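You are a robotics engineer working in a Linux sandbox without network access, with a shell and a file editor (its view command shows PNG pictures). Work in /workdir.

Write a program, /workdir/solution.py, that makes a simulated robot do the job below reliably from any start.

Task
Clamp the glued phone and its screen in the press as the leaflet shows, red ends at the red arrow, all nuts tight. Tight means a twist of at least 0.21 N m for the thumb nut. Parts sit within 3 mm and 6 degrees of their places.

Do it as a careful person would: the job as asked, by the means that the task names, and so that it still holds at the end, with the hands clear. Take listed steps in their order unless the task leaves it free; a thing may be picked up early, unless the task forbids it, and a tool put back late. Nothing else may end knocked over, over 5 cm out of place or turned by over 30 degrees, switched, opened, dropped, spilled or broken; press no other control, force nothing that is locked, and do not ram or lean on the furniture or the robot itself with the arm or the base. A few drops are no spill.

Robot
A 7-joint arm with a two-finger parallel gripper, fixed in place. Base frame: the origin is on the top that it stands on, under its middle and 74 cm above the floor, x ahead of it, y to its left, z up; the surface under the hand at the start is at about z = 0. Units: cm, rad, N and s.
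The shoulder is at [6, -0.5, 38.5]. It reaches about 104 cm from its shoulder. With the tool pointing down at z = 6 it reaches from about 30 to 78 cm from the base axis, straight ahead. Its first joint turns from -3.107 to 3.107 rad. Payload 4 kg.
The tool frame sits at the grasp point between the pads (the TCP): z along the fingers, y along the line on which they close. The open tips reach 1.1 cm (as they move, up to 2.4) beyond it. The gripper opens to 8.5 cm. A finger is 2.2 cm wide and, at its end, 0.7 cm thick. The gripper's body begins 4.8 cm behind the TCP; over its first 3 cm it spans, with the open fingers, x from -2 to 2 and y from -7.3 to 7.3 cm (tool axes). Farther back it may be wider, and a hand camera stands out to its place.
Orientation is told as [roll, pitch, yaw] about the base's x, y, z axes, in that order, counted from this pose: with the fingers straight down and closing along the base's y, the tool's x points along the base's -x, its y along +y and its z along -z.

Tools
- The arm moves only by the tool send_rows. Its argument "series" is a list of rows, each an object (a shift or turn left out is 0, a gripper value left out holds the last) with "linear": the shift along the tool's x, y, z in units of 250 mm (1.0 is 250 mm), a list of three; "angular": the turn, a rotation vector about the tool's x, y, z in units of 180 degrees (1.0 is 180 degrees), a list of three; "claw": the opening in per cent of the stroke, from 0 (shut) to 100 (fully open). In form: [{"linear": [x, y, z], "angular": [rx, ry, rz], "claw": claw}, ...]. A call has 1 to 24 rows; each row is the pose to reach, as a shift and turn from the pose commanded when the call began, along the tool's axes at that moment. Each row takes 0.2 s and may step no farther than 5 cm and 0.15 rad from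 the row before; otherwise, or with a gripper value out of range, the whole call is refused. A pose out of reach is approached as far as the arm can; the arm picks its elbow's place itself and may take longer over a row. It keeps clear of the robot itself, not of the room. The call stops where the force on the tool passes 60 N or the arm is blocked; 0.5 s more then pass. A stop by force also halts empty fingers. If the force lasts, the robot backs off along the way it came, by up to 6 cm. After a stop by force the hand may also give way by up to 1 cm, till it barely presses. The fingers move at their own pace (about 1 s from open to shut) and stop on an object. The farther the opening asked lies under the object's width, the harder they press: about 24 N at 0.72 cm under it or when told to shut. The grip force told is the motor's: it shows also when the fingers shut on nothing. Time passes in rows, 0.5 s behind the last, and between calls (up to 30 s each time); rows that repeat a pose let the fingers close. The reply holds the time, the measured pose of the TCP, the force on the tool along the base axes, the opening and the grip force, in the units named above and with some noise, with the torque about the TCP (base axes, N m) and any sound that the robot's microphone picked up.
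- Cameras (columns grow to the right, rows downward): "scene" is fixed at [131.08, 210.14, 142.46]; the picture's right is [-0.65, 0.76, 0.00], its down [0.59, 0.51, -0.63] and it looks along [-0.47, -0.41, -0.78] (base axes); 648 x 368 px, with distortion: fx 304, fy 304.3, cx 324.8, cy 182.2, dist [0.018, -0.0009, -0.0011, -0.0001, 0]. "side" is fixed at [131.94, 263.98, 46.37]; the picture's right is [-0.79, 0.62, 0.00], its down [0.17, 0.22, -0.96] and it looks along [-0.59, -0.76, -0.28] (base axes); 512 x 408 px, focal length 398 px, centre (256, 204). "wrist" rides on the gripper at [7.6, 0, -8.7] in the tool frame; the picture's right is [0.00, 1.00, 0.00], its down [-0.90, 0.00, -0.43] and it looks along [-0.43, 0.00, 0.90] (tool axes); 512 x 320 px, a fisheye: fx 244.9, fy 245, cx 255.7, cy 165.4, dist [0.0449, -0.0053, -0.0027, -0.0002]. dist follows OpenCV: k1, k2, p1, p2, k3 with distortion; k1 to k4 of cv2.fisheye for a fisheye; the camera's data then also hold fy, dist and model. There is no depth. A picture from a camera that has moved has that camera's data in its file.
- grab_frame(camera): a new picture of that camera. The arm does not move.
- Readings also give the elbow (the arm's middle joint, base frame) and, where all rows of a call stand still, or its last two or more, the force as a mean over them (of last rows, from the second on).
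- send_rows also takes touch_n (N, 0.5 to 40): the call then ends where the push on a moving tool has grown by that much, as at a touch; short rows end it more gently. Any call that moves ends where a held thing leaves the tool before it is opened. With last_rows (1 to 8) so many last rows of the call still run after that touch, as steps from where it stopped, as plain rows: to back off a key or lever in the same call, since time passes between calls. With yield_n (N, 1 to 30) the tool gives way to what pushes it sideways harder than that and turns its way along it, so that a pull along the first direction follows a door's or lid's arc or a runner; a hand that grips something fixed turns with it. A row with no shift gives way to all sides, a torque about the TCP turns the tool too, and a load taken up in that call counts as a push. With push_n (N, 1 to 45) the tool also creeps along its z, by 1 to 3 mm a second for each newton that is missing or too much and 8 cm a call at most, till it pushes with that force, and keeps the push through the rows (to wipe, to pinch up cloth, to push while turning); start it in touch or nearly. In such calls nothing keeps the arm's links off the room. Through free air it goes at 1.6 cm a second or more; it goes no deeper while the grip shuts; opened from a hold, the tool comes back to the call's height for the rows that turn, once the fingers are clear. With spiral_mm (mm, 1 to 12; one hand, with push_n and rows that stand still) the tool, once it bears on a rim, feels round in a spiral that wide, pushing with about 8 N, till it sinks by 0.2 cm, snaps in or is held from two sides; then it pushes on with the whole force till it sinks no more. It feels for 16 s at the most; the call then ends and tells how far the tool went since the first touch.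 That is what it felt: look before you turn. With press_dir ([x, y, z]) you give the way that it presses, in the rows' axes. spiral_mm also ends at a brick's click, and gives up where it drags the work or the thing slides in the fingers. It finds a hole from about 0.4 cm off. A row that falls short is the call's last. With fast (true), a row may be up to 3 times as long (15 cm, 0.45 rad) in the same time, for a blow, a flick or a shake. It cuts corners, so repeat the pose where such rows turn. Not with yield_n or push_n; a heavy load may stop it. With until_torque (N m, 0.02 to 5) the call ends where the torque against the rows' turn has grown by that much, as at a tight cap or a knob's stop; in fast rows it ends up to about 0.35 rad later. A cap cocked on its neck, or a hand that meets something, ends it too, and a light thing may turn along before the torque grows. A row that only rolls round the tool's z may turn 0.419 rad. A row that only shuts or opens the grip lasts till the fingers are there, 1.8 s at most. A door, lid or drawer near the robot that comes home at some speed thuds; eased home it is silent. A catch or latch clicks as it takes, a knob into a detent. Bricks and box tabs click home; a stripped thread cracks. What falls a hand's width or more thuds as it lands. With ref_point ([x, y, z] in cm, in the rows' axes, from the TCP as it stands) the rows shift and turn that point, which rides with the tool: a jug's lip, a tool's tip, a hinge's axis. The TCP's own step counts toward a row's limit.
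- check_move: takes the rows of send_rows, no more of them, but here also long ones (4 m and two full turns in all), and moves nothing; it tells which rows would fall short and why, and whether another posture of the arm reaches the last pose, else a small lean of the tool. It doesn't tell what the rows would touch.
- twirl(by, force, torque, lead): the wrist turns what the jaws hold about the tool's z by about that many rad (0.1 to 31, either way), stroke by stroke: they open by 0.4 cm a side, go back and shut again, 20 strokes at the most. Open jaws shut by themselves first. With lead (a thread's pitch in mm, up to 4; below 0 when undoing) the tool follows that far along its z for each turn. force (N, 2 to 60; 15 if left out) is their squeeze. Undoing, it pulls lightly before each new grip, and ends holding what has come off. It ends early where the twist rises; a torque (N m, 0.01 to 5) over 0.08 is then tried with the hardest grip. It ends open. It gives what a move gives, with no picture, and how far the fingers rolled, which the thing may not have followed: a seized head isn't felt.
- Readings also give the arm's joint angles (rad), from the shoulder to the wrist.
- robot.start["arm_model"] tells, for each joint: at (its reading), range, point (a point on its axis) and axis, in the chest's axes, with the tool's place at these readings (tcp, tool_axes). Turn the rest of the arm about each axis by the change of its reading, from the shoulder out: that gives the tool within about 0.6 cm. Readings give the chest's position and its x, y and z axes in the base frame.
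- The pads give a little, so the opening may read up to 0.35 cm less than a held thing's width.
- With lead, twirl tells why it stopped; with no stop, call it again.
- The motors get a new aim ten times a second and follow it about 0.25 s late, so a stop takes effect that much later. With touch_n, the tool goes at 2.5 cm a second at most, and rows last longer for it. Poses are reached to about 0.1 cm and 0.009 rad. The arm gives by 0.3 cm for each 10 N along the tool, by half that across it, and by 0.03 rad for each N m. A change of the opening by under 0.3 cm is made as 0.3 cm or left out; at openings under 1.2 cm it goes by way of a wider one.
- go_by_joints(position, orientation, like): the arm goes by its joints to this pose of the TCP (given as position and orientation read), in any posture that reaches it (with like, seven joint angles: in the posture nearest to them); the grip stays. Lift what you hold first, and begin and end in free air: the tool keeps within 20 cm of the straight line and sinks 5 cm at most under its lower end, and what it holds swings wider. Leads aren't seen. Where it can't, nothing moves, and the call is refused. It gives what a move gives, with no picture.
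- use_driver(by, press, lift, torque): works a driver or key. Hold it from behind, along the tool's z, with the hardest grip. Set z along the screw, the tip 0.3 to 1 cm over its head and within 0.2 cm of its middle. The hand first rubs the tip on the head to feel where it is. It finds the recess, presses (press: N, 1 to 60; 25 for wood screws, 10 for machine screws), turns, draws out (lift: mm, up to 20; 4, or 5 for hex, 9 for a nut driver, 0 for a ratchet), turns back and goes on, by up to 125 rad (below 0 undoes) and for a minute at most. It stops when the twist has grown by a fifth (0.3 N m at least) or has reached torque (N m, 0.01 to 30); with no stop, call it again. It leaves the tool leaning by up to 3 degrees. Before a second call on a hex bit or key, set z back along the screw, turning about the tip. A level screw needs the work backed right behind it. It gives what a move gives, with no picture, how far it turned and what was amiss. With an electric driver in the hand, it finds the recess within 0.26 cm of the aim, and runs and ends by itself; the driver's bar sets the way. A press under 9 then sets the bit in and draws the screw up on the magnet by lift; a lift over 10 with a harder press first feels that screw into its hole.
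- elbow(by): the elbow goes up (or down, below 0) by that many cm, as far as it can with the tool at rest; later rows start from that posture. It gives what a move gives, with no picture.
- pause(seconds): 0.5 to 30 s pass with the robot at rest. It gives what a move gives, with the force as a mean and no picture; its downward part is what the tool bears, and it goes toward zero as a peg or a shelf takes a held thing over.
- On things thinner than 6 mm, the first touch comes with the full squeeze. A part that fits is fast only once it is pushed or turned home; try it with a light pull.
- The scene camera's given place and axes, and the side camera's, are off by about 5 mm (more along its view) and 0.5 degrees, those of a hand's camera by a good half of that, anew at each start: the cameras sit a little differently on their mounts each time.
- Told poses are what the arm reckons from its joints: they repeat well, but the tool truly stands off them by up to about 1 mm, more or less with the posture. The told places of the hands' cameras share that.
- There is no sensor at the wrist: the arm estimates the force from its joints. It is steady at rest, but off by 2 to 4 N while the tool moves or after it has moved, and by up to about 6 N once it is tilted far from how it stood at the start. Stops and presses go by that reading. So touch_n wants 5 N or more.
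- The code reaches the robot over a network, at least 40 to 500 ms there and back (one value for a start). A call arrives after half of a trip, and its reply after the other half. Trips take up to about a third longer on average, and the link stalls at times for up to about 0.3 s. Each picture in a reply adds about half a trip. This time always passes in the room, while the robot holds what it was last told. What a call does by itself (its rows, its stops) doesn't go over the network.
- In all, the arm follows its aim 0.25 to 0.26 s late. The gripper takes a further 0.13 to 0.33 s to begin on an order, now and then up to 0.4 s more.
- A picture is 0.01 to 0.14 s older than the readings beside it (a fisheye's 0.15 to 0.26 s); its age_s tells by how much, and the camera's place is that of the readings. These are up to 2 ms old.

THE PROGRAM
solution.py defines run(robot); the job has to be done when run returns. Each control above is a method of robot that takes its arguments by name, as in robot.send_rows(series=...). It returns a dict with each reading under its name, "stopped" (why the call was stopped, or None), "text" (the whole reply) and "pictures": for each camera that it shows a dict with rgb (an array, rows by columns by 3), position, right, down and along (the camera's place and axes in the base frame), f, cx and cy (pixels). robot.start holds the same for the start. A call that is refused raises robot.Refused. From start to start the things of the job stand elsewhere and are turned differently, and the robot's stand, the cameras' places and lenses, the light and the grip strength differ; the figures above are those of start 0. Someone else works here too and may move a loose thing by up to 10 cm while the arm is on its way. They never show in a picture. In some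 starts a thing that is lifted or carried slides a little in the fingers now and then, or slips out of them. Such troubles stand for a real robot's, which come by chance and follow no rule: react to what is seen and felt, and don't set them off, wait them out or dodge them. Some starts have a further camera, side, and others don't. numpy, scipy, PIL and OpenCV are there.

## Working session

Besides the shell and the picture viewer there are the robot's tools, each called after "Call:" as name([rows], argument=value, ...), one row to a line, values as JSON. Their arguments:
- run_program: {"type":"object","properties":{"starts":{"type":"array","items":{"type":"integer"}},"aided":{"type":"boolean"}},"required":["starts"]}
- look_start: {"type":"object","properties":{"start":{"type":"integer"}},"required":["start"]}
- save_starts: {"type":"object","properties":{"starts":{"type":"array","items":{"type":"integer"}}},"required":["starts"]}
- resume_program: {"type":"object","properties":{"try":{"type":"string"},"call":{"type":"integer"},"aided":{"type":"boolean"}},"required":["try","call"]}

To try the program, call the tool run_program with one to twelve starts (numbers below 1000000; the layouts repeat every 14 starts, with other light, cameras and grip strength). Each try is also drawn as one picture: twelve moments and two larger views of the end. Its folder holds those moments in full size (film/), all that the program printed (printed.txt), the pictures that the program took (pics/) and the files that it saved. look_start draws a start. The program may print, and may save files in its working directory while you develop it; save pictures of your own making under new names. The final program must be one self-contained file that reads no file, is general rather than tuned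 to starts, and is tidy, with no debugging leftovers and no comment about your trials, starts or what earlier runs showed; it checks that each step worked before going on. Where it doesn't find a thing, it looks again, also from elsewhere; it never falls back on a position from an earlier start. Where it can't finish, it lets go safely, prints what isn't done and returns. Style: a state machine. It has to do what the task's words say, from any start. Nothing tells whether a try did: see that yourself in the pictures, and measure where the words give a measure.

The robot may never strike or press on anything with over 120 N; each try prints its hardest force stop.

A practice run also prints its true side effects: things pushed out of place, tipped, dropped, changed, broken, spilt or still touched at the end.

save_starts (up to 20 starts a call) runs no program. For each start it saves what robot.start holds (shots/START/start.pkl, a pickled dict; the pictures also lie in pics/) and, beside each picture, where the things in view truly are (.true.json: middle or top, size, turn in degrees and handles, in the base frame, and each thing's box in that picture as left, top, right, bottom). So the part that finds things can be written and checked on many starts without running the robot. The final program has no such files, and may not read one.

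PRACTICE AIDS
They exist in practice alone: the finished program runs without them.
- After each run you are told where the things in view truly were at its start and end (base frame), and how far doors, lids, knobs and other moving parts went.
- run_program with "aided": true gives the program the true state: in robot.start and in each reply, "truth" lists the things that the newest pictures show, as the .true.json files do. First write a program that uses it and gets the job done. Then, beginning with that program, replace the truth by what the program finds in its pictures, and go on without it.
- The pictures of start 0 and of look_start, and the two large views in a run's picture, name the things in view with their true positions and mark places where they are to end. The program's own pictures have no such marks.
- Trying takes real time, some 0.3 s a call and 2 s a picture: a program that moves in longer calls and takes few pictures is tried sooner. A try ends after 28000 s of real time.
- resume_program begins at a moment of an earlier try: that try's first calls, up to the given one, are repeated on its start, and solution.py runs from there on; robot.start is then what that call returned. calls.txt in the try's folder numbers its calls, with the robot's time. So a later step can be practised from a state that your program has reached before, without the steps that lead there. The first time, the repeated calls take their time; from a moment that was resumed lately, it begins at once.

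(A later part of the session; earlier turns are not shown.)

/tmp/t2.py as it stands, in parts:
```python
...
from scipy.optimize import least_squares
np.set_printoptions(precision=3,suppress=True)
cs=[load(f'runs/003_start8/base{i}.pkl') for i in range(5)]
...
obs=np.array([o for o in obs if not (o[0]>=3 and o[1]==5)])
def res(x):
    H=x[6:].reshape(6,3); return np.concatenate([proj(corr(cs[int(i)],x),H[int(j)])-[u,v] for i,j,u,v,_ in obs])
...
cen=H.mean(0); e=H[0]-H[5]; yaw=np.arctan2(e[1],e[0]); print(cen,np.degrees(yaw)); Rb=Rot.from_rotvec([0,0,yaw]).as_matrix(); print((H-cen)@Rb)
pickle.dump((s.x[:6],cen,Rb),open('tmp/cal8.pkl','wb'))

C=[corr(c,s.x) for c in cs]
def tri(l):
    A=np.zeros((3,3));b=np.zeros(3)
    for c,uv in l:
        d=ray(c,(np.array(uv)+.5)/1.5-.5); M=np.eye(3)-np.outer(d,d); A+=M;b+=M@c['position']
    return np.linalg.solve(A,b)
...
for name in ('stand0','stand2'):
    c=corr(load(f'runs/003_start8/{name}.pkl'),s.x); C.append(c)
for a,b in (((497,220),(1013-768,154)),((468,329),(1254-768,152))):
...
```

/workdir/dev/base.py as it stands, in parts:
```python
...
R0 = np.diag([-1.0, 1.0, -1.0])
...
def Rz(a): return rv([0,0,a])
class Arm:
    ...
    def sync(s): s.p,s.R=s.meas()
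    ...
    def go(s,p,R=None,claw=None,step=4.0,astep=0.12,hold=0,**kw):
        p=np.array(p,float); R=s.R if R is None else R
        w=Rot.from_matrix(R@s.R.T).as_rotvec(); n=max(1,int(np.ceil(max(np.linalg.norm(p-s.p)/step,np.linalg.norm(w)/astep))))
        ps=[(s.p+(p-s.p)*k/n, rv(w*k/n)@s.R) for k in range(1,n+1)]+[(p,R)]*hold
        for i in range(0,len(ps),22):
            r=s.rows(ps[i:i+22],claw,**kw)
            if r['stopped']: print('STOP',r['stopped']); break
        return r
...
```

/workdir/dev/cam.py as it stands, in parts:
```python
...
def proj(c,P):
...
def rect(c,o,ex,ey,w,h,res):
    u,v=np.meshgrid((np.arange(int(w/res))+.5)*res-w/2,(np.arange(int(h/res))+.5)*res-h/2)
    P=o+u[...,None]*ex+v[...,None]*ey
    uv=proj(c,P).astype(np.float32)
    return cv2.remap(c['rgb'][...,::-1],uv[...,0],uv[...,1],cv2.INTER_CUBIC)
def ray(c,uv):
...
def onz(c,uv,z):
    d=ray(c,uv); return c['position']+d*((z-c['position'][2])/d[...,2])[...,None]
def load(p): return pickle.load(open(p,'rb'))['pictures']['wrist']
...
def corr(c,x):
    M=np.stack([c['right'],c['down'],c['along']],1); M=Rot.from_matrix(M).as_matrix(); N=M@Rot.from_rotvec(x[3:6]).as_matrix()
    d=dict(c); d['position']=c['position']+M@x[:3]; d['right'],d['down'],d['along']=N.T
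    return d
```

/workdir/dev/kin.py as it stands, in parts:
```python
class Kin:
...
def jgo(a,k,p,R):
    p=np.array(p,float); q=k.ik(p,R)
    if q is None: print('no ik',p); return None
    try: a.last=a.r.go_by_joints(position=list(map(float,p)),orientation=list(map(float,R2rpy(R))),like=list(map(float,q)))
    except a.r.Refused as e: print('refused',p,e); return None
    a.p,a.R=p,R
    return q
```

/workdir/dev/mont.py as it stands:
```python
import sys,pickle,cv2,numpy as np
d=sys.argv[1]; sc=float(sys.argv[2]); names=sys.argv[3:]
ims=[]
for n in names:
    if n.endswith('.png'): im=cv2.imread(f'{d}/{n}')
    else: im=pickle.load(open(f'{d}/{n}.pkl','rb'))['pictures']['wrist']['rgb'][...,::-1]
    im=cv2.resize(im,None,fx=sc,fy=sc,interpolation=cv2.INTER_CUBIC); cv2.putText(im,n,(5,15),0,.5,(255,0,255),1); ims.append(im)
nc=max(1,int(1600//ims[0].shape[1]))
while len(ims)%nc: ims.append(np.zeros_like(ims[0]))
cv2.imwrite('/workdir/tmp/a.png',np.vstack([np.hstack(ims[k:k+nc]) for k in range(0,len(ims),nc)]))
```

View /workdir/tmp/a.png

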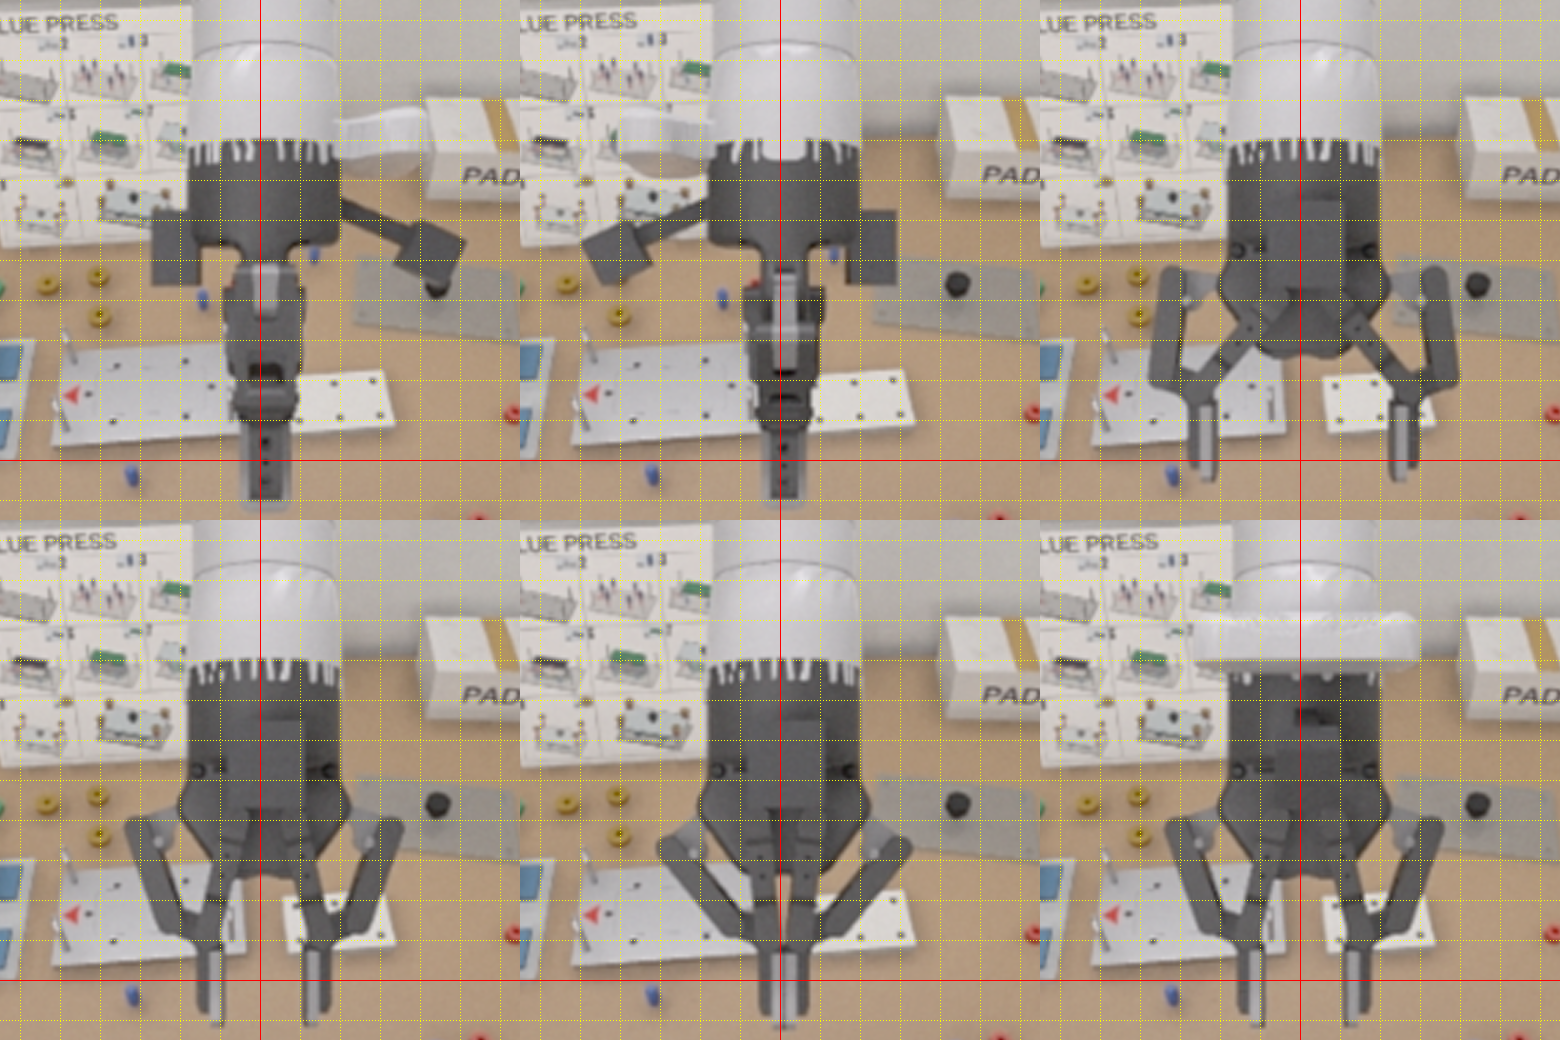

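```bash
cd /workdir
cat > /tmp/t3.py <<'EOF'
s=open('/tmp/t2.py').read(); exec(s[:s.index('def res(x)')].replace('print','(lambda *a:0)').replace('set_(lambda *a:0)options','set_printoptions'))
HL=np.array([[6.99,0],[4,3.73],[4,-3.73],[-4,3.73],[-4,-3.73],[-6.99,0]])
def HH(x): return np.c_[HL,np.zeros(6)]@Rot.from_rotvec([0,0,x[9]]).as_matrix().T+x[6:9]
def res(x):
    H=HH(x); return np.concatenate([proj(corr(cs[int(i)],x),H[int(j)])-[u,v] for i,j,u,v,_ in obs])
s=least_squares(res,np.r_[np.zeros(6),30.7,28.5,1.2,.03]); print(s.x,s.fun.std()); x=s.x
cen=x[6:9]; Rb=Rot.from_rotvec([0,0,x[9]]).as_matrix(); C=[corr(c,x) for c in cs]
pickle.dump((x[:6],cen,Rb),open('tmp/cal8.pkl','wb'))
def tri(l):
    A=np.zeros((3,3));b=np.zeros(3)
    for c,uv in l:
        d=ray(c,(np.array(uv)+.5)/1.5-.5); M=np.eye(3)-np.outer(d,d); A+=M;b+=M@c['position']
    return np.linalg.solve(A,b)
print((tri([(C[0],(472,77)),(C[2],(277,568-480)),(C[3],(1265-768,688-480)),(C[4],(349,1280-960))])-cen)@Rb)
print((tri([(C[0],(281,84)),(C[1],(1332-768,174)),(C[2],(184,724-480)),(C[3],(1024-768,692-480))])-cen)@Rb)
def side(name,P,w=5,h=10,res=1/70):
    c=corr(load(f'runs/003_start8/{name}.pkl'),x); P=np.array(P,float); d=P-c['position']; d[2]=0; d/=np.linalg.norm(d)
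    im=rect(c,P*[1,1,0]+[0,0,h/2-1],np.array([d[1],-d[0],0]),np.array([0,0,-1.]),w,h,res)
    for k in range(0,im.shape[0],70): im[k,::4]=(0,255,255)
    for k in range(35,im.shape[1],70): im[::4,k]=(0,255,255)
    return im
a=np.hstack([side('base4',cen+Rb@[9,-4.5,0],3),side('base3',cen+Rb@[9,4.5,0],3),side('base4',[35.2,17.4,0],3),side('peg0',[51.2,41.6,0],3),side('bush0',[54.4,.4,0],3),side('nut0',[46.1,35.6,0],3+2),side('plate1',[71.8,45.8,0],5)])
def top(name,P,yaw,w,h,res):
    c=corr(load(f'runs/003_start8/{name}.pkl'),x); R=Rot.from_rotvec([0,0,np.radians(yaw)]).as_matrix()
    im=rect(c,np.array(P,float),R[:,0],-R[:,1],w,h,res); n=int(round(1/res))
    im[(im.shape[0]//2)%n::n,::4]=(0,255,255); im[::4,(im.shape[1]//2)%n::n]=(0,255,255); return im
b=np.hstack([top('plate1',[71.8,45.8,.8],-165,23,14,1/30),top('peg1',[71.8,45.8,.8],-165,23,14,1/30)[:,300:],top('bush1',[54.4,.4,1.4],0,3,6,1/70),top('peg0',[46.1,35.6,1.5],0,4,6,1/70)])
W=max(a.shape[1],b.shape[1]); cv2.imwrite('tmp/a.png',np.vstack([np.pad(i,((0,0),(0,W-i.shape[1]),(0,0))) for i in (a,b)]))
EOF
python3 /tmp/t3.py
```

```text
[-0.111 -0.104 -0.064 -0.004  0.009  0.002 30.699 28.436  1.362  0.038] 0.1382263275555044
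[ 8.974 -4.491  6.632]
[9.034 4.467 6.556]
```

View /workdir/tmp/a.png

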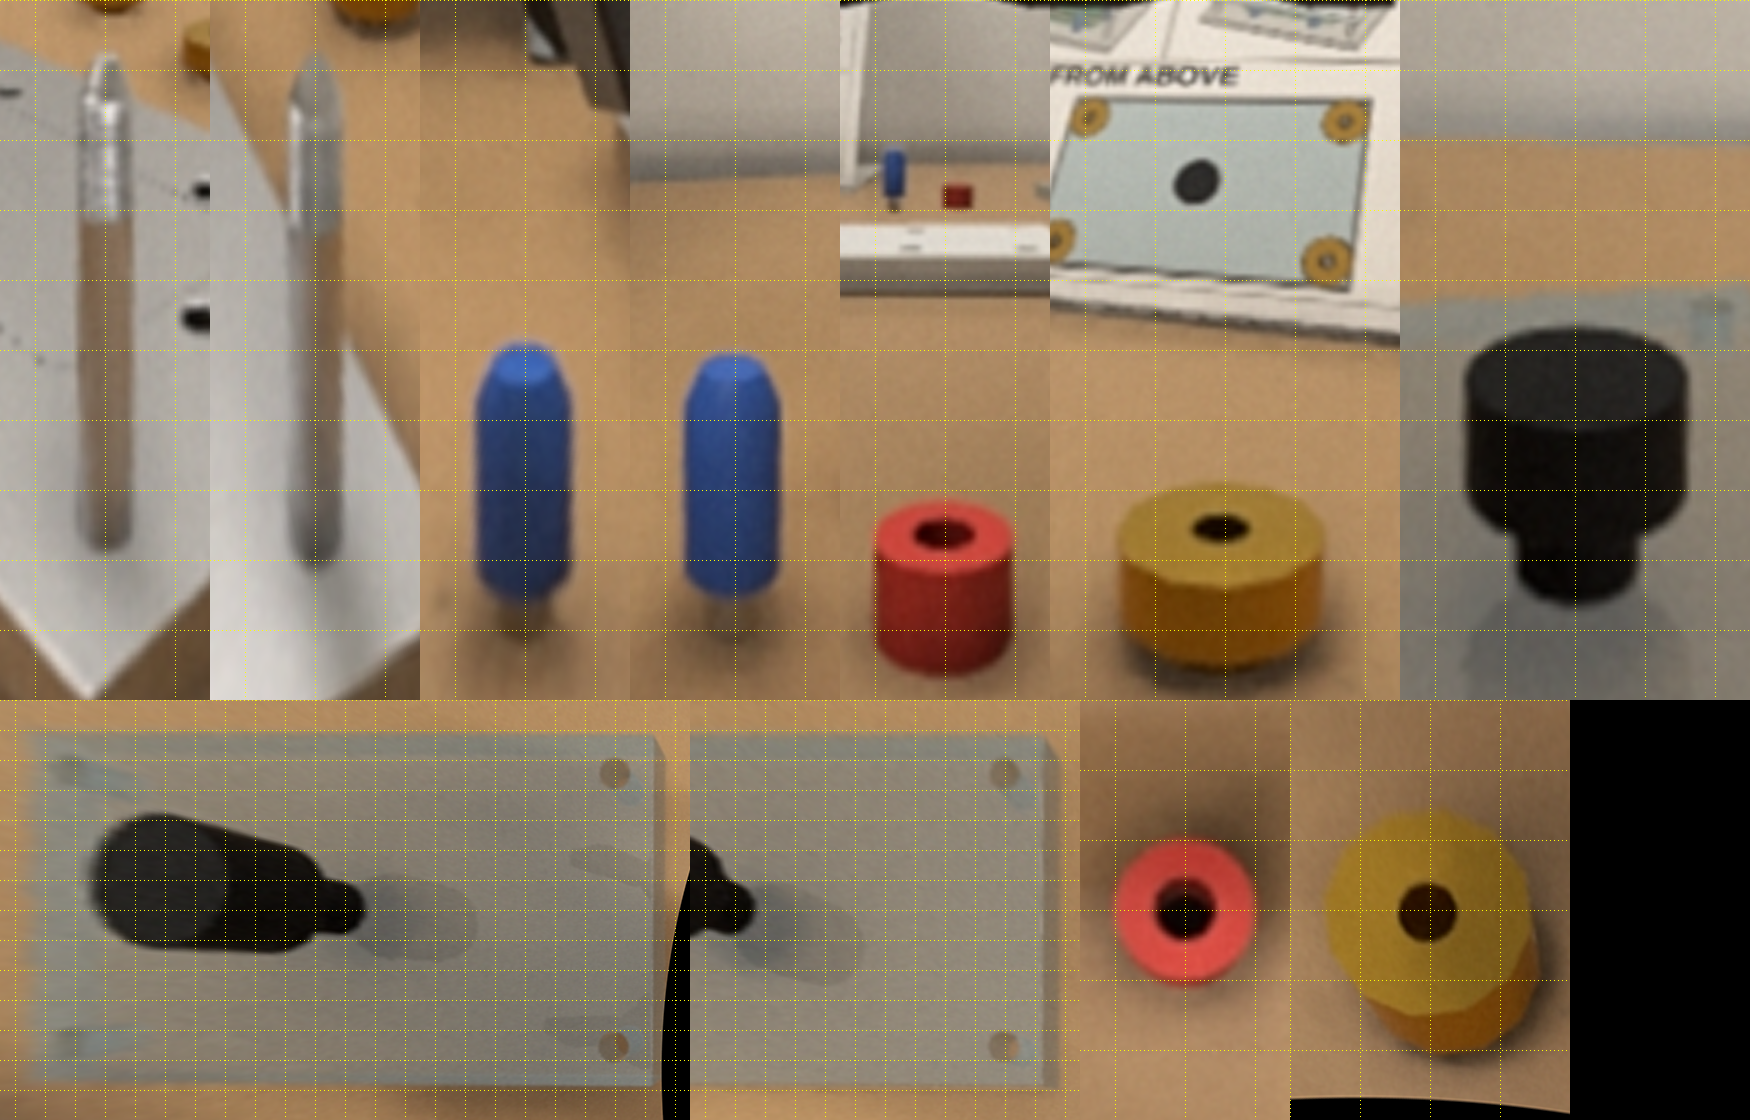

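```bash
cd /workdir
cat dev/base.py dev/kin.py > solution.py; cat >> solution.py <<'EOF'
pi=np.pi
def P(tag,r): print(tag,r['position'],r['contact_force'],r['ft_torque'],r['opening'],r['grasp_force'],(r['stopped'] or '')[:150],r.get('sound',''),flush=True)
def tr(r,name): return [t for t in r['truth'] if t['name']==name]
def snap(a,n):
    r=a.snap(n); pickle.dump(a.last,open(n+'_r.pkl','wb')); return r
def run(robot):
    a=Arm(robot); k=Kin(robot.start)
    B=np.array([37.5,-2,0]); by=np.radians(-148); Rb=Rz(by); RT=Rz(by)@R0
    jgo(a,k,[42,0,22],RT); r=snap(a,'o'); nuts=tr(r,'thumb nut'); print([n['centre'] for n in nuts])
    for i,(xy,h,off) in enumerate((((51.5,-7.4),(-6.99,0),0),((43.5,-15.7),(6.99,0),.15),((42.6,-22.7),(4,3.73),.3))):
        a.go([*xy,14],RT,claw=45,hold=2); snap(a,f'pa{i}'); a.go([*xy,4.2],step=2,hold=1); snap(a,f'pb{i}')
        P('grip',a.go(a.p,claw=5,hold=4)); snap(a,f'pc{i}')
        a.go([*xy,14]); H=B+Rb@[h[0]+off,h[1],0]; a.go(H+[0,0,14]); a.go(H+[0,0,6.1],step=2,hold=2); r=snap(a,f'pd{i}'); print(tr(r,'stop peg'),H)
        P('down',a.go(H+[0,0,4.3],step=.15,touch_n=6))
        r=robot.send_rows(series=[{'linear':[0,0,0]}]*3,push_n=10,spiral_mm=4); a.last=r; a.sync(); P('spiral',r); print(r['text'])
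        r=snap(a,f'pe{i}')
        P('open',a.go(a.p,claw=35,hold=3)); a.go(a.p*[1,1,0]+[0,0,14]); r=snap(a,f'pf{i}'); print([t for t in tr(r,'stop peg') if np.hypot(*(np.array(t['centre'])-H)[:2])<3])
    # plate
    R=Rz(np.radians(-50+180))@R0
    a.go([70.7,-12.5,14],R,claw=70,hold=2); snap(a,'la'); a.go([70.7,-12.5,4.0],step=2); P('grip',a.go(a.p,claw=25,hold=4))
    a.go([70.7,-12.5,15],hold=2); snap(a,'lb'); a.go(B+[0,0,15],RT); a.go(B+[0,0,12.8],hold=2); r=snap(a,'lc'); print(tr(r,'clear press plate'))
    P('plate',a.go(B+[0,0,7],step=.25,touch_n=8)); r=snap(a,'ld'); print(tr(r,'clear press plate'))
    P('open',a.go(a.p,claw=70,hold=3)); a.go(B+[0,0,16],claw=45); r=snap(a,'le'); print(tr(r,'clear press plate'))
    # bush
    H=B+Rb@[-9,4.5,0]
    a.go([59.8,-15.5,16],RT,claw=50); a.go([59.8,-15.5,2.7],step=2,hold=1); P('grip',a.go(a.p,claw=12,hold=4))
    a.go([59.8,-15.5,14]); a.go(H+[0,0,14]); a.go(H+[0,0,11.3],hold=2); r=snap(a,'ba'); print(tr(r,'spring bush'),H)
    P('bush',a.go(H+[0,0,7],step=.25,touch_n=6)); snap(a,'bb'); P('open',a.go(a.p,claw=45,hold=3)); a.go(H+[0,0,16],claw=60); r=snap(a,'bc'); print(tr(r,'spring bush'))
    # nut
    n=min(nuts,key=lambda t:np.hypot(t['centre'][0]-55,t['centre'][1])); xy=n['centre'][:2]; print(n)
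    a.go([*xy,16]); a.go([*xy,2.6],step=2,hold=1); P('grip',a.go(a.p,claw=25,hold=4))
    a.go([*xy,14]); a.go(H+[0,0,14]); a.go(H+[0,0,11.2],hold=2); r=snap(a,'na'); print(tr(r,'thumb nut'),H)
    P('nut',a.go(H+[0,0,9],step=.15,touch_n=6)); r=snap(a,'nb'); print(tr(r,'thumb nut'))
    for i in range(4):
        r=robot.twirl(by=6.28,force=20,torque=.3,lead=1.25); a.last=r; a.sync(); print(r['text']); r=snap(a,f'nc{i}'); print([t for t in tr(r,'thumb nut') if t['centre'][2]>3])
EOF
```

```text
(no output)
```

Call:
run_program(starts=[6], aided=true)

```text
start 6: the program crashed; ended at 126 s after 76 calls; force stops 0; side effects: none; picture: runs/006_start6/film.png
truly, at the start (base frame, cm): press base middle [37.5, -2.0, 4.1], turned -148.0 degrees; silicone pad middle [22.9, 32.1, 1.4], turned 8.0 degrees; glued phone middle [22.4, 11.3, 1.6], turned -51.0 degrees; new screen middle [12.7, 23.2, 1.3], turned -51.0 degrees; silicone pad middle [36.7, 23.7, 0.8], turned -164.0 degrees; clear press plate middle [70.7, -12.5, 1.9], turned -50.0 degrees; stop peg middle [51.5, -7.4, 1.9], turned 123.0 degrees; stop peg middle [29.3, -20.9, 1.9], turned -1.0 degrees; stop peg middle [43.5, -15.7, 1.9], turned -10.0 degrees; stop peg middle [45.0, -32.3, 1.9], turned -9.0 degrees; stop peg middle [42.6, -22.7, 1.9], turned 56.0 degrees; stop peg middle [34.3, -19.6, 1.9], turned -5.0 degrees; spring bush middle [63.3, -27.3, 0.7], turned -73.0 degrees; spring bush middle [67.9, -36.6, 0.7], turned 65.0 degrees; spring bush middle [59.8, -15.5, 0.7], turned 42.0 degrees; spring bush middle [66.4, -31.9, 0.7], turned -170.0 degrees
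truly, at the end (base frame, cm): press base middle [37.5, -2.0, 4.1], turned -148.0 degrees; silicone pad middle [22.9, 32.1, 1.4], turned 8.0 degrees; glued phone middle [22.4, 11.3, 1.6], turned -51.0 degrees; new screen middle [12.7, 23.2, 1.3], turned -51.0 degrees; silicone pad middle [36.7, 23.7, 0.8], turned -164.0 degrees; clear press plate middle [37.4, -1.9, 6.1], turned 33.0 degrees; stop peg middle [43.4, 1.7, 2.3], turned 123.0 degrees; stop peg middle [29.3, -20.9, 1.9], turned -1.0 degrees; stop peg middle [31.5, -5.7, 2.3], turned -9.0 degrees; stop peg middle [45.0, -32.3, 1.9], turned -9.0 degrees; stop peg middle [36.1, -7.3, 2.3], turned 56.0 degrees; stop peg middle [34.3, -19.6, 1.9], turned -5.0 degrees; spring bush middle [63.3, -27.3, 0.7], turned -73.0 degrees; spring bush middle [67.9, -36.6, 0.7], turned 65.0 degrees; spring bush middle [65.9, -21.8, 0.7], turned 43.0 degrees; spring bush middle [66.4, -31.9, 0.7], turned -170.0 degrees
as much as was asked; the commanded pose now lies on the row's line, as far along as the tool got 
[{'name': 'clear press plate', 'centre': [37.6, -2.1, 9.9], 'size': [20.6, 11.6, 3.8], 'yaw': 34.0, 'tilt': 1, 'foot_top_z': [7.8, 12.0]}]
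open [37.6, -1.99, 12.22] [-0.3, -1.0, 0.5] [0.21, 0.09, 0.05] 6.01 0.0  
[{'name': 'clear press plate', 'centre': [37.6, -2.1, 9.9], 'size': [20.6, 11.6, 3.8], 'yaw': 34.0, 'tilt': 1, 'foot_top_z': [7.8, 12.0]}]
grip [59.77, -15.48, 2.7] [-0.4, 0.8, 1.6] [-0.03, -0.03, 0.03] 1.01 0.1  
[{'name': 'spring bush', 'centre': [63.3, -27.3, 0.7], 'size': [2.0, 2.0, 1.4], 'yaw': -73.0, 'tilt': 0, 'foot_top_z': [0.0, 1.4]}, {'name': 'spring bush', 'centre': [67.9, -36.6, 0.7], 'size': [2.0, 2.0, 1.4], 'yaw': 65.0, 'tilt': 0, 'foot_top_z': [0.0, 1.4]}, {'name': 'spring bush', 'centre': [65.9, -21.8, 0.7], 'size': [2.0, 2.0, 1.4], 'yaw': 43.0, 'tilt': 0, 'foot_top_z': [0.0, 1.4]}, {'name': 'spring bush', 'centre': [66.4, -31.9, 0.7], 'size': [2.0, 2.0, 1.4], 'yaw': -170.0, 'tilt': 0, 'foot_top_z': [0.0, 1.4]}] [47.51706955 -1.04694305  0.        ]
STOP stopped in row 18: the force on the tool changed by as much as was asked; the commanded pose now lies on the row's line, as far along as the tool got
bush [47.49, -1.04, 7.5] [-1.7, 1.4, 3.1] [-0.07, -0.1, 0.07] 1.01 0.2 stopped in row 18: the force on the tool changed by as much as was asked; the commanded pose now lies on the row's line, as far along as the tool got 
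open [47.49, -1.04, 7.5] [-0.4, 0.0, 1.0] [0.13, -0.06, 0.09] 3.78 0.1  
[{'name': 'spring bush', 'centre': [63.3, -27.3, 0.7], 'size': [2.0, 2.0, 1.4], 'yaw': -73.0, 'tilt': 0, 'foot_top_z': [0.0, 1.4]}, {'name': 'spring bush', 'centre': [67.9, -36.6, 0.7], 'size': [2.0, 2.0, 1.4], 'yaw': 65.0, 'tilt': 0, 'foot_top_z': [0.0, 1.4]}, {'name': 'spring bush', 'centre': [65.9, -21.8, 0.7], 'size': [2.0, 2.0, 1.4], 'yaw': 43.0, 'tilt': 0, 'foot_top_z': [0.0, 1.4]}, {'name': 'spring bush', 'centre': [66.4, -31.9, 0.7], 'size': [2.0, 2.0, 1.4], 'yaw': -170.0, 'tilt': 0, 'foot_top_z': [0.0, 1.4]}]
Traceback (most recent call last):
  File "solution.py", line 105, in run
    n=min(nuts,key=lambda t:np.hypot(t['centre'][0]-55,t['centre'][1])); xy=n['centre'][:2]; print(n)
ValueError: min() iterable argument is empty
```

```bash
cd /workdir; grep -v "^STOP" runs/006_start6/printed.txt | cut -c1-330 | grep -v -E "^(chest|elbow|joint|time_s|orient|opening|grasp_f|ft_t|contact)" | head -36; python3 dev/mont.py runs/006_start6 1 pa0 pb0 pc0 pd0 pe0 pf0 la lb lc ld le ba; grep -n . runs/006_start6/calls.txt | sed -n 44,62p | tr '\n' ';'
```

```text
[]
grip [51.48, -7.38, 4.18] [0.4, 1.7, 0.5] [-0.24, 0.12, 0.09] 1.4 22.6  
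[{'name': 'stop peg', 'centre': [43.5, 1.7, 3.8], 'size': [1.4, 1.4, 3.8], 'yaw': 123.0, 'tilt': 0, 'foot_top_z': [1.9, 5.7]}, {'name': 'stop peg', 'centre': [43.5, -15.7, 1.9], 'size': [1.4, 1.4, 3.8], 'yaw': -10.0, 'tilt': 0, 'foot_top_z': [0.0, 3.8]}, {'name': 'stop peg', 'centre': [45.0, -32.3, 1.9], 'size': [1.4, 1.4, 3.8],
down [43.42, 1.78, 5.43] [0.1, 0.6, 0.4] [-0.05, 0.07, 0.05] 1.4 23.5 stopped in row 8: the force on the tool changed by as much as was asked; the commanded pose now lies on the row's line, as far along as the tool got 
spiral [43.33, 1.76, 4.57] [-1.1, 0.3, 0.6] [0.03, -0.09, 0.03] 1.4 23.4 stopped in row 3: it sank and bears again, or is held from two sides; the commanded pose is now the measured one 
position: [43.33, 1.76, 4.57]
mean force: [-2.04, 1.26, 5.97]
the tool went since the first touch: [-0.09, -0.03, -0.86]
stopped in row 3: it sank and bears again, or is held from two sides; the commanded pose is now the measured one
open [43.33, 1.76, 4.57] [-0.6, -0.3, -0.6] [0.06, -0.1, 0.04] 2.96 0.0  
[{'name': 'stop peg', 'centre': [43.4, 1.7, 2.3], 'size': [1.4, 1.4, 3.8], 'yaw': 123.0, 'tilt': 0, 'foot_top_z': [0.4, 4.2]}]
grip [43.45, -15.71, 4.22] [-1.1, 1.1, -0.3] [-0.13, -0.14, -0.05] 1.4 26.6  
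[{'name': 'stop peg', 'centre': [43.4, 1.7, 2.3], 'size': [1.4, 1.4, 3.8], 'yaw': 123.0, 'tilt': 0, 'foot_top_z': [0.4, 4.2]}, {'name': 'stop peg', 'centre': [31.5, -5.7, 3.8], 'size': [1.4, 1.4, 3.8], 'yaw': -10.0, 'tilt': 0, 'foot_top_z': [1.9, 5.7]}, {'name': 'stop peg', 'centre': [45.0, -32.3, 1.9], 'size': [1.4, 1.4, 3.8], 
down [31.51, -5.77, 4.61] [0.8, 0.8, 0.4] [-0.13, 0.21, 0.05] 1.4 26.5 stopped in row 12: the force on the tool changed by as much as was asked; the commanded pose now lies on the row's line, as far along as the tool got 
spiral [31.44, -5.74, 4.6] [1.0, 1.0, 9.6] [0.13, -0.08, 0.01] 1.4 26.2  
position: [31.44, -5.74, 4.6]
mean force: [0.03, 0.41, 8.98]
the tool went since the first touch: [-0.06, 0.05, -0.01]
open [31.43, -5.74, 4.6] [0.0, 0.1, 1.0] [0.03, -0.02, 0.0] 2.96 0.0  
[{'name': 'stop peg', 'centre': [31.5, -5.7, 2.3], 'size': [1.4, 1.4, 3.8], 'yaw': -9.0, 'tilt': 0, 'foot_top_z': [0.4, 4.2]}]
grip [42.44, -22.72, 3.89] [0.5, 0.7, 1.7] [-0.03, -0.04, 0.03] 1.4 26.6  
[{'name': 'stop peg', 'centre': [43.4, 1.7, 2.3], 'size': [1.4, 1.4, 3.8], 'yaw': 123.0, 'tilt': 0, 'foot_top_z': [0.4, 4.2]}, {'name': 'stop peg', 'centre': [29.3, -20.9, 1.9], 'size': [1.4, 1.4, 3.8], 'yaw': -1.0, 'tilt': 0, 'foot_top_z': [0.0, 3.8]}, {'name': 'stop peg', 'centre': [31.5, -5.7, 2.3], 'size': [1.4, 1.4, 3.8], '
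down [35.88, -7.38, 5.1] [2.3, 0.9, -0.1] [0.17, -0.11, -0.06] 1.4 27.5 stopped in row 7: the force on the tool changed by as much as was asked; the commanded pose now lies on the row's line, as far along as the tool got 
spiral [35.81, -7.24, 4.28] [1.6, 0.0, 1.7] [0.08, 0.07, -0.01] 1.4 27.2 stopped in row 3: it sank and bears again, or is held from two sides; the commanded pose is now the measured one 
position: [35.81, -7.24, 4.28]
mean force: [0.95, 0.26, 7.65]
the tool went since the first touch: [-0.06, 0.13, 0.01]
stopped in row 3: it sank and bears again, or is held from two sides; the commanded pose is now the measured one
open [35.81, -7.24, 4.28] [1.2, 0.7, 0.4] [0.09, 0.1, -0.01] 2.96 0.1  
[{'name': 'stop peg', 'centre': [36.1, -7.3, 2.3], 'size': [1.4, 1.4, 3.8], 'yaw': 56.0, 'tilt': 0, 'foot_top_z': [0.4, 4.2]}]
grip [70.79, -12.44, 3.99] [-1.8, 0.8, 2.2] [-0.22, -0.5, -0.01] 3.2 26.6  
[{'name': 'clear press plate', 'centre': [37.5, -2.1, 10.5], 'size': [20.6, 11.6, 3.8], 'yaw': 34.0, 'tilt': 0, 'foot_top_z': [8.5, 12.5]}]
plate [37.6, -1.99, 12.22] [-0.3, -1.3, -2.1] [0.27, 0.07, 0.02] 3.2 27.4 stopped in row 5: the force on the tool changed by as much as was asked; the commanded pose now lies on the row's line, as far along as the tool got 
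[{'name': 'clear press plate', 'centre': [37.6, -2.1, 9.9], 'size': [20.6, 11.6, 3.8], 'yaw': 34.0, 'tilt': 1, 'foot_top_z': [7.8, 12.0]}]
open [37.6, -1.99, 12.22] [-0.3, -1.0, 0.5] [0.21, 0.09, 0.05] 6.01 0.0  
[{'name': 'clear press plate', 'centre': [37.6, -2.1, 9.9], 'size': [20.6, 11.6, 3.8], 'yaw': 34.0, 'tilt': 1, 'foot_top_z': [7.8, 12.0]}]
44:44 74.9 s grab_frame;45:45 77.0 s send_rows;46:46 85.9 s send_rows;47:47 86.0 s grab_frame;48:48 88.0 s send_rows;49:49 89.3 s send_rows;50:50 89.4 s grab_frame;51:51 92.8 s send_rows;52:52 92.9 s grab_frame;53:53 94.5 s send_rows;54:54 96.7 s send_rows;55:55 98.3 s send_rows;56:56 98.3 s grab_frame;57:57 101.3 s send_rows;58:58 102.5 s send_rows;59:59 102.6 s grab_frame;60:60 104.3 s send_rows;61:61 104.4 s grab_frame;62:62 106.4 s send_rows;
```

View /workdir/tmp/a.png

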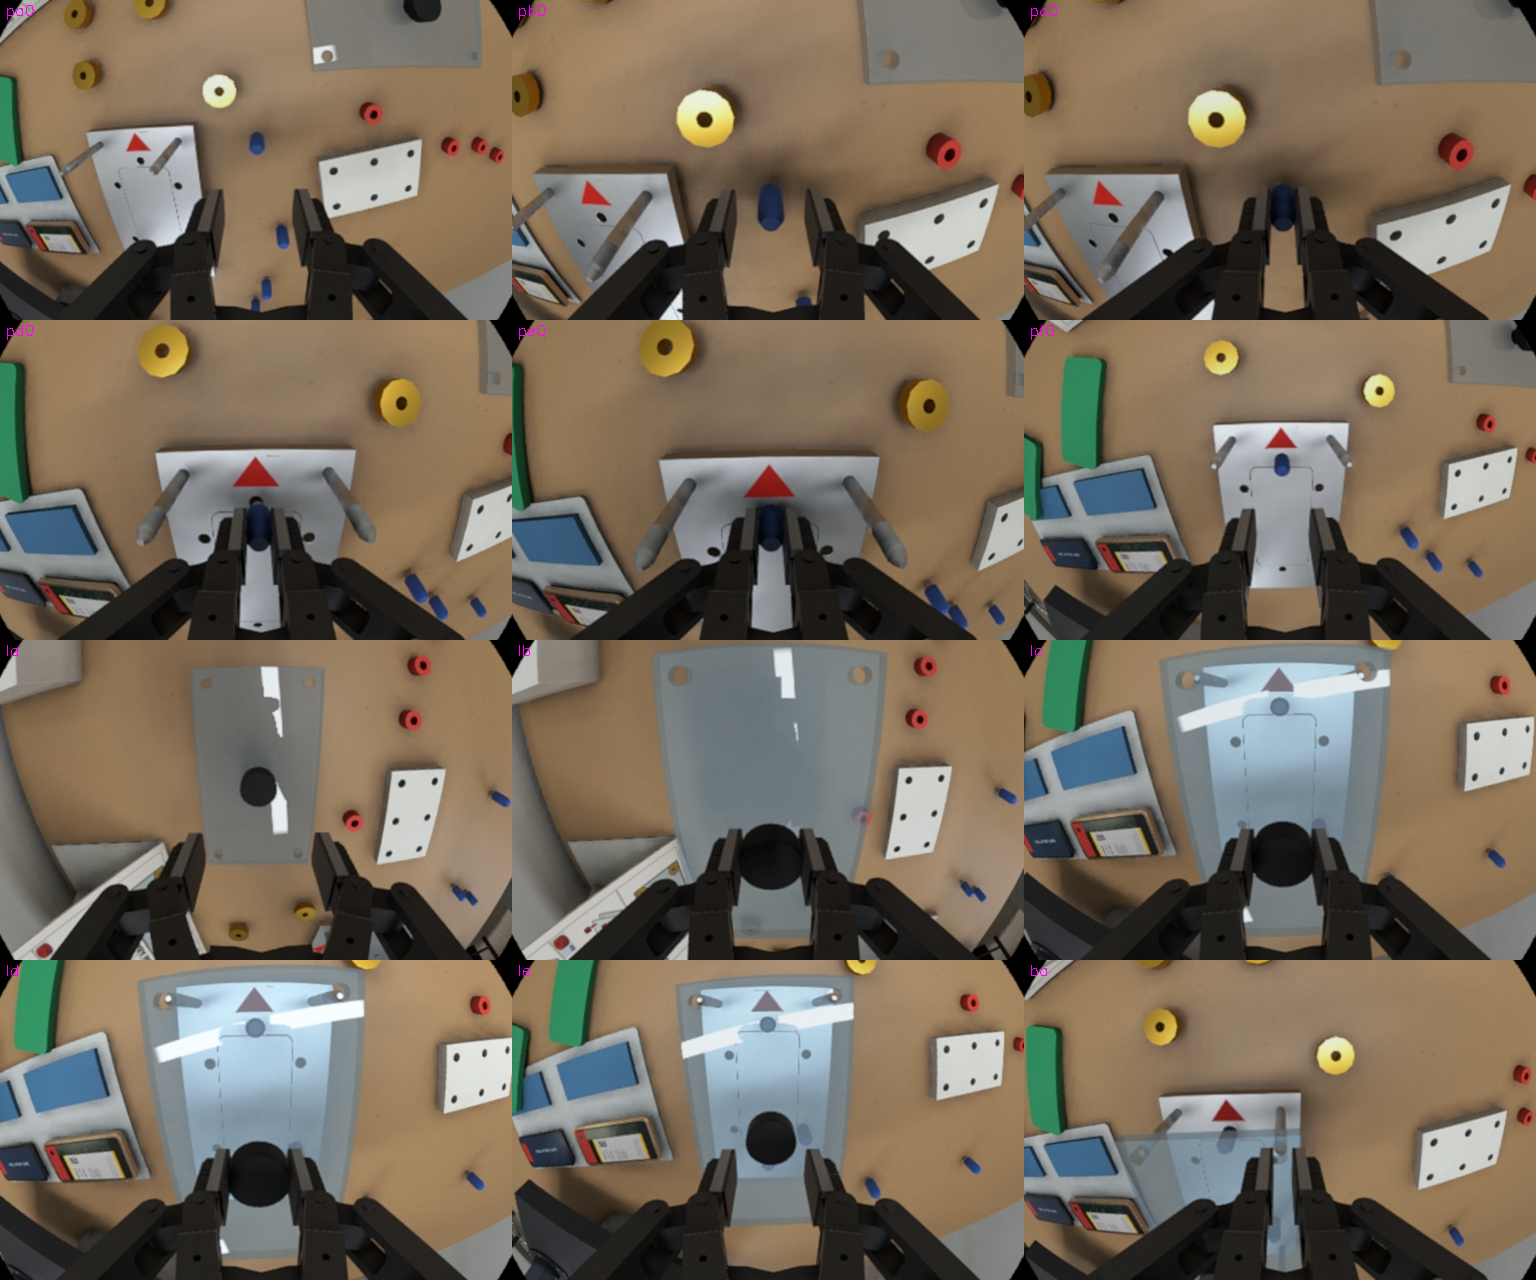

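```bash
cd /workdir
python3 - <<'EOF'
import sys; sys.path.insert(0,'dev')
from cam import *
print(onz(load('runs/006_start6/pa0.pkl'),[219,91],1.5),onz(load('runs/006_start6/pb0.pkl'),[705-512,119],1.5),onz(load('runs/006_start6/pf0.pkl'),[1379-1024,390-320],1.5))
EOF
sed -i 's/        p=np.array(p,float); R=s.R if R is None else R/        p=np.array(p,float); R=s.R if R is None else R\n        if np.linalg.norm(p-s.p)>1e-6 or R is not s.R: s.sync()/' dev/base.py
cat dev/base.py dev/kin.py > solution.py; cat >> solution.py <<'EOF'
pi=np.pi
def P(tag,r): print(tag,r['position'],r['contact_force'],r['ft_torque'],r['opening'],r['grasp_force'],(r['stopped'] or '')[:50],r.get('sound',''),flush=True)
def tr(r,name): return [(t['centre'],t['yaw'],t['tilt']) for t in r['truth'] if t['name']==name]
def snap(a,n):
    r=a.snap(n); pickle.dump(a.last,open(n+'_r.pkl','wb')); return r
def run(robot):
    robot.start=robot.pause(seconds=.5)
    a=Arm(robot)
    B=np.array([37.5,-2,0]); by=np.radians(-148); Rb=Rz(by); RT=Rz(by)@R0
    H=B+Rb@[-9,4.5,0]; xy=(65.9,-21.8)
    a.go([*xy,16],RT,claw=50); a.go([*xy,2.7],RT,step=2,hold=1); P('grip',a.go(a.p,claw=12,hold=4))
    a.go([*xy,14],RT); a.go(H+[0,0,14],RT); a.go(H+[0,0,11.3],RT,hold=2); r=snap(a,'ba'); print(tr(r,'spring bush'),H)
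    P('bush',a.go(H+[0,0,7],RT,step=.25,touch_n=6)); snap(a,'bb'); P('open',a.go(a.p,claw=45,hold=3)); a.go(H+[0,0,16],RT,claw=60); r=snap(a,'bc'); print(tr(r,'spring bush'))
    xy=(55.45,-2.0)
    import sys; sys.path.insert(0,'/workdir/dev')
    xy=XY
    R2=Rz(by-pi/2)@R0
    a.go([*xy,16],R2); a.go([*xy,2.6],R2,step=2,hold=1); P('grip',a.go(a.p,claw=25,hold=4)); a.go(a.p,claw=50,hold=4); a.go([*xy,2.6],RT);  P('grip',a.go(a.p,claw=25,hold=4))
    a.go([*xy,14],RT); a.go(H+[0,0,14],RT); a.go(H+[0,0,11.2],RT,hold=2); r=snap(a,'na'); print(tr(r,'thumb nut'),H)
    P('nut',a.go(H+[0,0,9],RT,step=.15,touch_n=6)); r=snap(a,'nb'); print(tr(r,'thumb nut'))
    for i in range(5):
        r=robot.twirl(by=6.28,force=20,torque=.3,lead=1.25); a.last=r; a.sync(); print({k:v for k,v in r.items() if k not in ('truth','text','chest axes','chest position','elbow','pictures')}); r=snap(a,f'nc{i}'); print(tr(r,'thumb nut'))
    print(a.last['text'])
EOF
```

```text
[53.77238147 -2.30340399  1.5       ] [53.91390056 -2.35150465  1.5       ] [53.5829967  -2.03067324  1.5       ]
```

```bash
cd /workdir; sed -i 's/xy=XY/xy=(53.8,-2.2)/; /sys.path.insert/d' solution.py
```

```text
(no output)
```

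Call:
resume_program(try="006_start6", call=76, aided=true)

```text
start 6: the program ran to its end; ended at 323 s after 35 calls; force stops 0; side effects: none; picture: runs/007_start6/film.png
truly, at the start (base frame, cm): press base middle [37.5, -2.0, 4.1], turned -148.0 degrees; silicone pad middle [22.9, 32.1, 1.4], turned 8.0 degrees; glued phone middle [22.4, 11.3, 1.6], turned -51.0 degrees; new screen middle [12.7, 23.2, 1.3], turned -51.0 degrees; silicone pad middle [36.7, 23.7, 0.8], turned -164.0 degrees; clear press plate middle [70.7, -12.5, 1.9], turned -50.0 degrees; stop peg middle [51.5, -7.4, 1.9], turned 123.0 degrees; stop peg middle [29.3, -20.9, 1.9], turned -1.0 degrees; stop peg middle [43.5, -15.7, 1.9], turned -10.0 degrees; stop peg middle [45.0, -32.3, 1.9], turned -9.0 degrees; stop peg middle [42.6, -22.7, 1.9], turned 56.0 degrees; stop peg middle [34.3, -19.6, 1.9], turned -5.0 degrees; spring bush middle [63.3, -27.3, 0.7], turned -73.0 degrees; spring bush middle [67.9, -36.6, 0.7], turned 65.0 degrees; spring bush middle [59.8, -15.5, 0.7], turned 42.0 degrees; spring bush middle [66.4, -31.9, 0.7], turned -170.0 degrees
truly, at the end (base frame, cm): press base middle [37.5, -2.0, 4.1], turned -148.0 degrees; silicone pad middle [22.9, 32.1, 1.4], turned 8.0 degrees; glued phone middle [22.4, 11.3, 1.6], turned -51.0 degrees; new screen middle [12.7, 23.2, 1.3], turned -51.0 degrees; silicone pad middle [36.7, 23.7, 0.8], turned -164.0 degrees; clear press plate middle [37.4, -1.9, 6.1], turned 32.0 degrees; stop peg middle [43.4, 1.7, 2.3], turned 122.0 degrees; stop peg middle [31.5, -5.7, 2.3], turned -9.0 degrees; stop peg middle [36.1, -7.3, 2.3], turned 56.0 degrees; stop peg middle [34.3, -19.6, 1.9],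 turned -5.0 degrees; spring bush middle [63.3, -27.3, 0.7], turned -73.0 degrees; spring bush middle [67.9, -36.6, 0.7], turned 65.0 degrees; spring bush middle [50.1, -2.3, 0.9], turned -125.0 degrees; spring bush middle [66.4, -31.9, 0.7], turned -170.0 degrees; thumb nut middle [48.7, 11.1, 0.8], turned 58.0 degrees; thumb nut middle [57.7, 7.4, 0.8], turned 95.0 degrees
on the tool changed by 
[([53.9, 14.8, 0.8], 111.0, 0), ([48.7, 11.1, 0.8], 58.0, 0), ([57.7, 7.4, 0.8], 95.0, 0)]
{'stopped': None, 'time_s': 190.5, 'position': [47.44, -0.98, 9.99], 'orientation': [0.007, 0.003, 0.566], 'contact_force': [1.9, 0.8, -0.5], 'mean force': [1.7, 1.0, -0.53], 'ft_torque': [-0.03, 0.38, -0.21], 'opening': 4.49, 'grasp_force': 0.0, 'joint angles': [0.398, 0.824, 0.634, 1.981, -0.84, 0.628, -1.775], 'fingers rolled': 6.283, 'strokes': 3}
[([53.9, 14.8, 0.8], 111.0, 0)]
{'stopped': None, 'time_s': 223.6, 'position': [47.52, -0.95, 9.86], 'orientation': [0.01, 0.003, 0.571], 'contact_force': [0.8, 1.6, 0.3], 'mean force': [0.68, 1.43, 0.24], 'ft_torque': [-0.25, 0.18, -0.05], 'opening': 4.45, 'grasp_force': 0.0, 'joint angles': [0.396, 0.827, 0.632, 1.979, -0.843, 0.632, -1.768], 'fingers rolled': 6.283, 'strokes': 3}
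[([53.9, 14.8, 0.8], 111.0, 0)]
{'stopped': None, 'time_s': 256.7, 'position': [47.48, -0.93, 9.64], 'orientation': [0.012, 0.01, 0.569], 'contact_force': [-0.4, 1.2, 1.6], 'mean force': [-0.56, 1.16, 1.53], 'ft_torque': [-0.09, 0.0, 0.01], 'opening': 4.49, 'grasp_force': 0.0, 'joint angles': [0.396, 0.836, 0.632, 1.972, -0.838, 0.635, -1.775], 'fingers rolled': 6.283, 'strokes': 3}
[([53.9, 14.8, 0.8], 111.0, 0)]
{'stopped': None, 'time_s': 289.6, 'position': [47.48, -0.97, 9.53], 'orientation': [0.021, 0.014, 0.58], 'contact_force': [0.6, 0.4, 0.7], 'mean force': [0.47, 0.17, 0.66], 'ft_torque': [0.06, 0.1, 0.02], 'opening': 4.21, 'grasp_force': 0.1, 'joint angles': [0.389, 0.84, 0.628, 1.965, -0.834, 0.646, -1.766], 'fingers rolled': 6.283, 'strokes': 3}
[([53.9, 14.8, 0.8], 111.0, 0)]
{'stopped': None, 'time_s': 322.7, 'position': [47.55, -0.95, 9.36], 'orientation': [0.031, 0.007, 0.581], 'contact_force': [1.5, 1.0, 0.8], 'mean force': [1.36, 1.14, 0.86], 'ft_torque': [-0.17, 0.38, -0.07], 'opening': 4.21, 'grasp_force': 0.0, 'joint angles': [0.375, 0.843, 0.62, 1.962, -0.843, 0.649, -1.749], 'fingers rolled': 6.283, 'strokes': 3}
[([53.9, 14.8, 0.8], 111.0, 0), ([48.7, 11.1, 0.8], 58.0, 0)]
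time_s: 322.7
position: [47.55, -0.95, 9.36]
orientation: [0.031, 0.007, 0.581]
contact_force: [1.5, 1.0, 0.8]
mean force: [1.36, 1.14, 0.86]
ft_torque: [-0.17, 0.38, -0.07]
opening: 4.21
grasp_force: 0.0
joint angles: [0.375, 0.843, 0.62, 1.962, -0.843, 0.649, -1.749]
elbow: [35.7, 11.02, 66.2]
chest position: [0.0, 0.01, 38.47]
chest axes: [[1.0, 0.0, 0.0], [0.0, 1.0, 0.0], [0.0, 0.0, 1.0]]
fingers rolled: 6.283
strokes: 3
```

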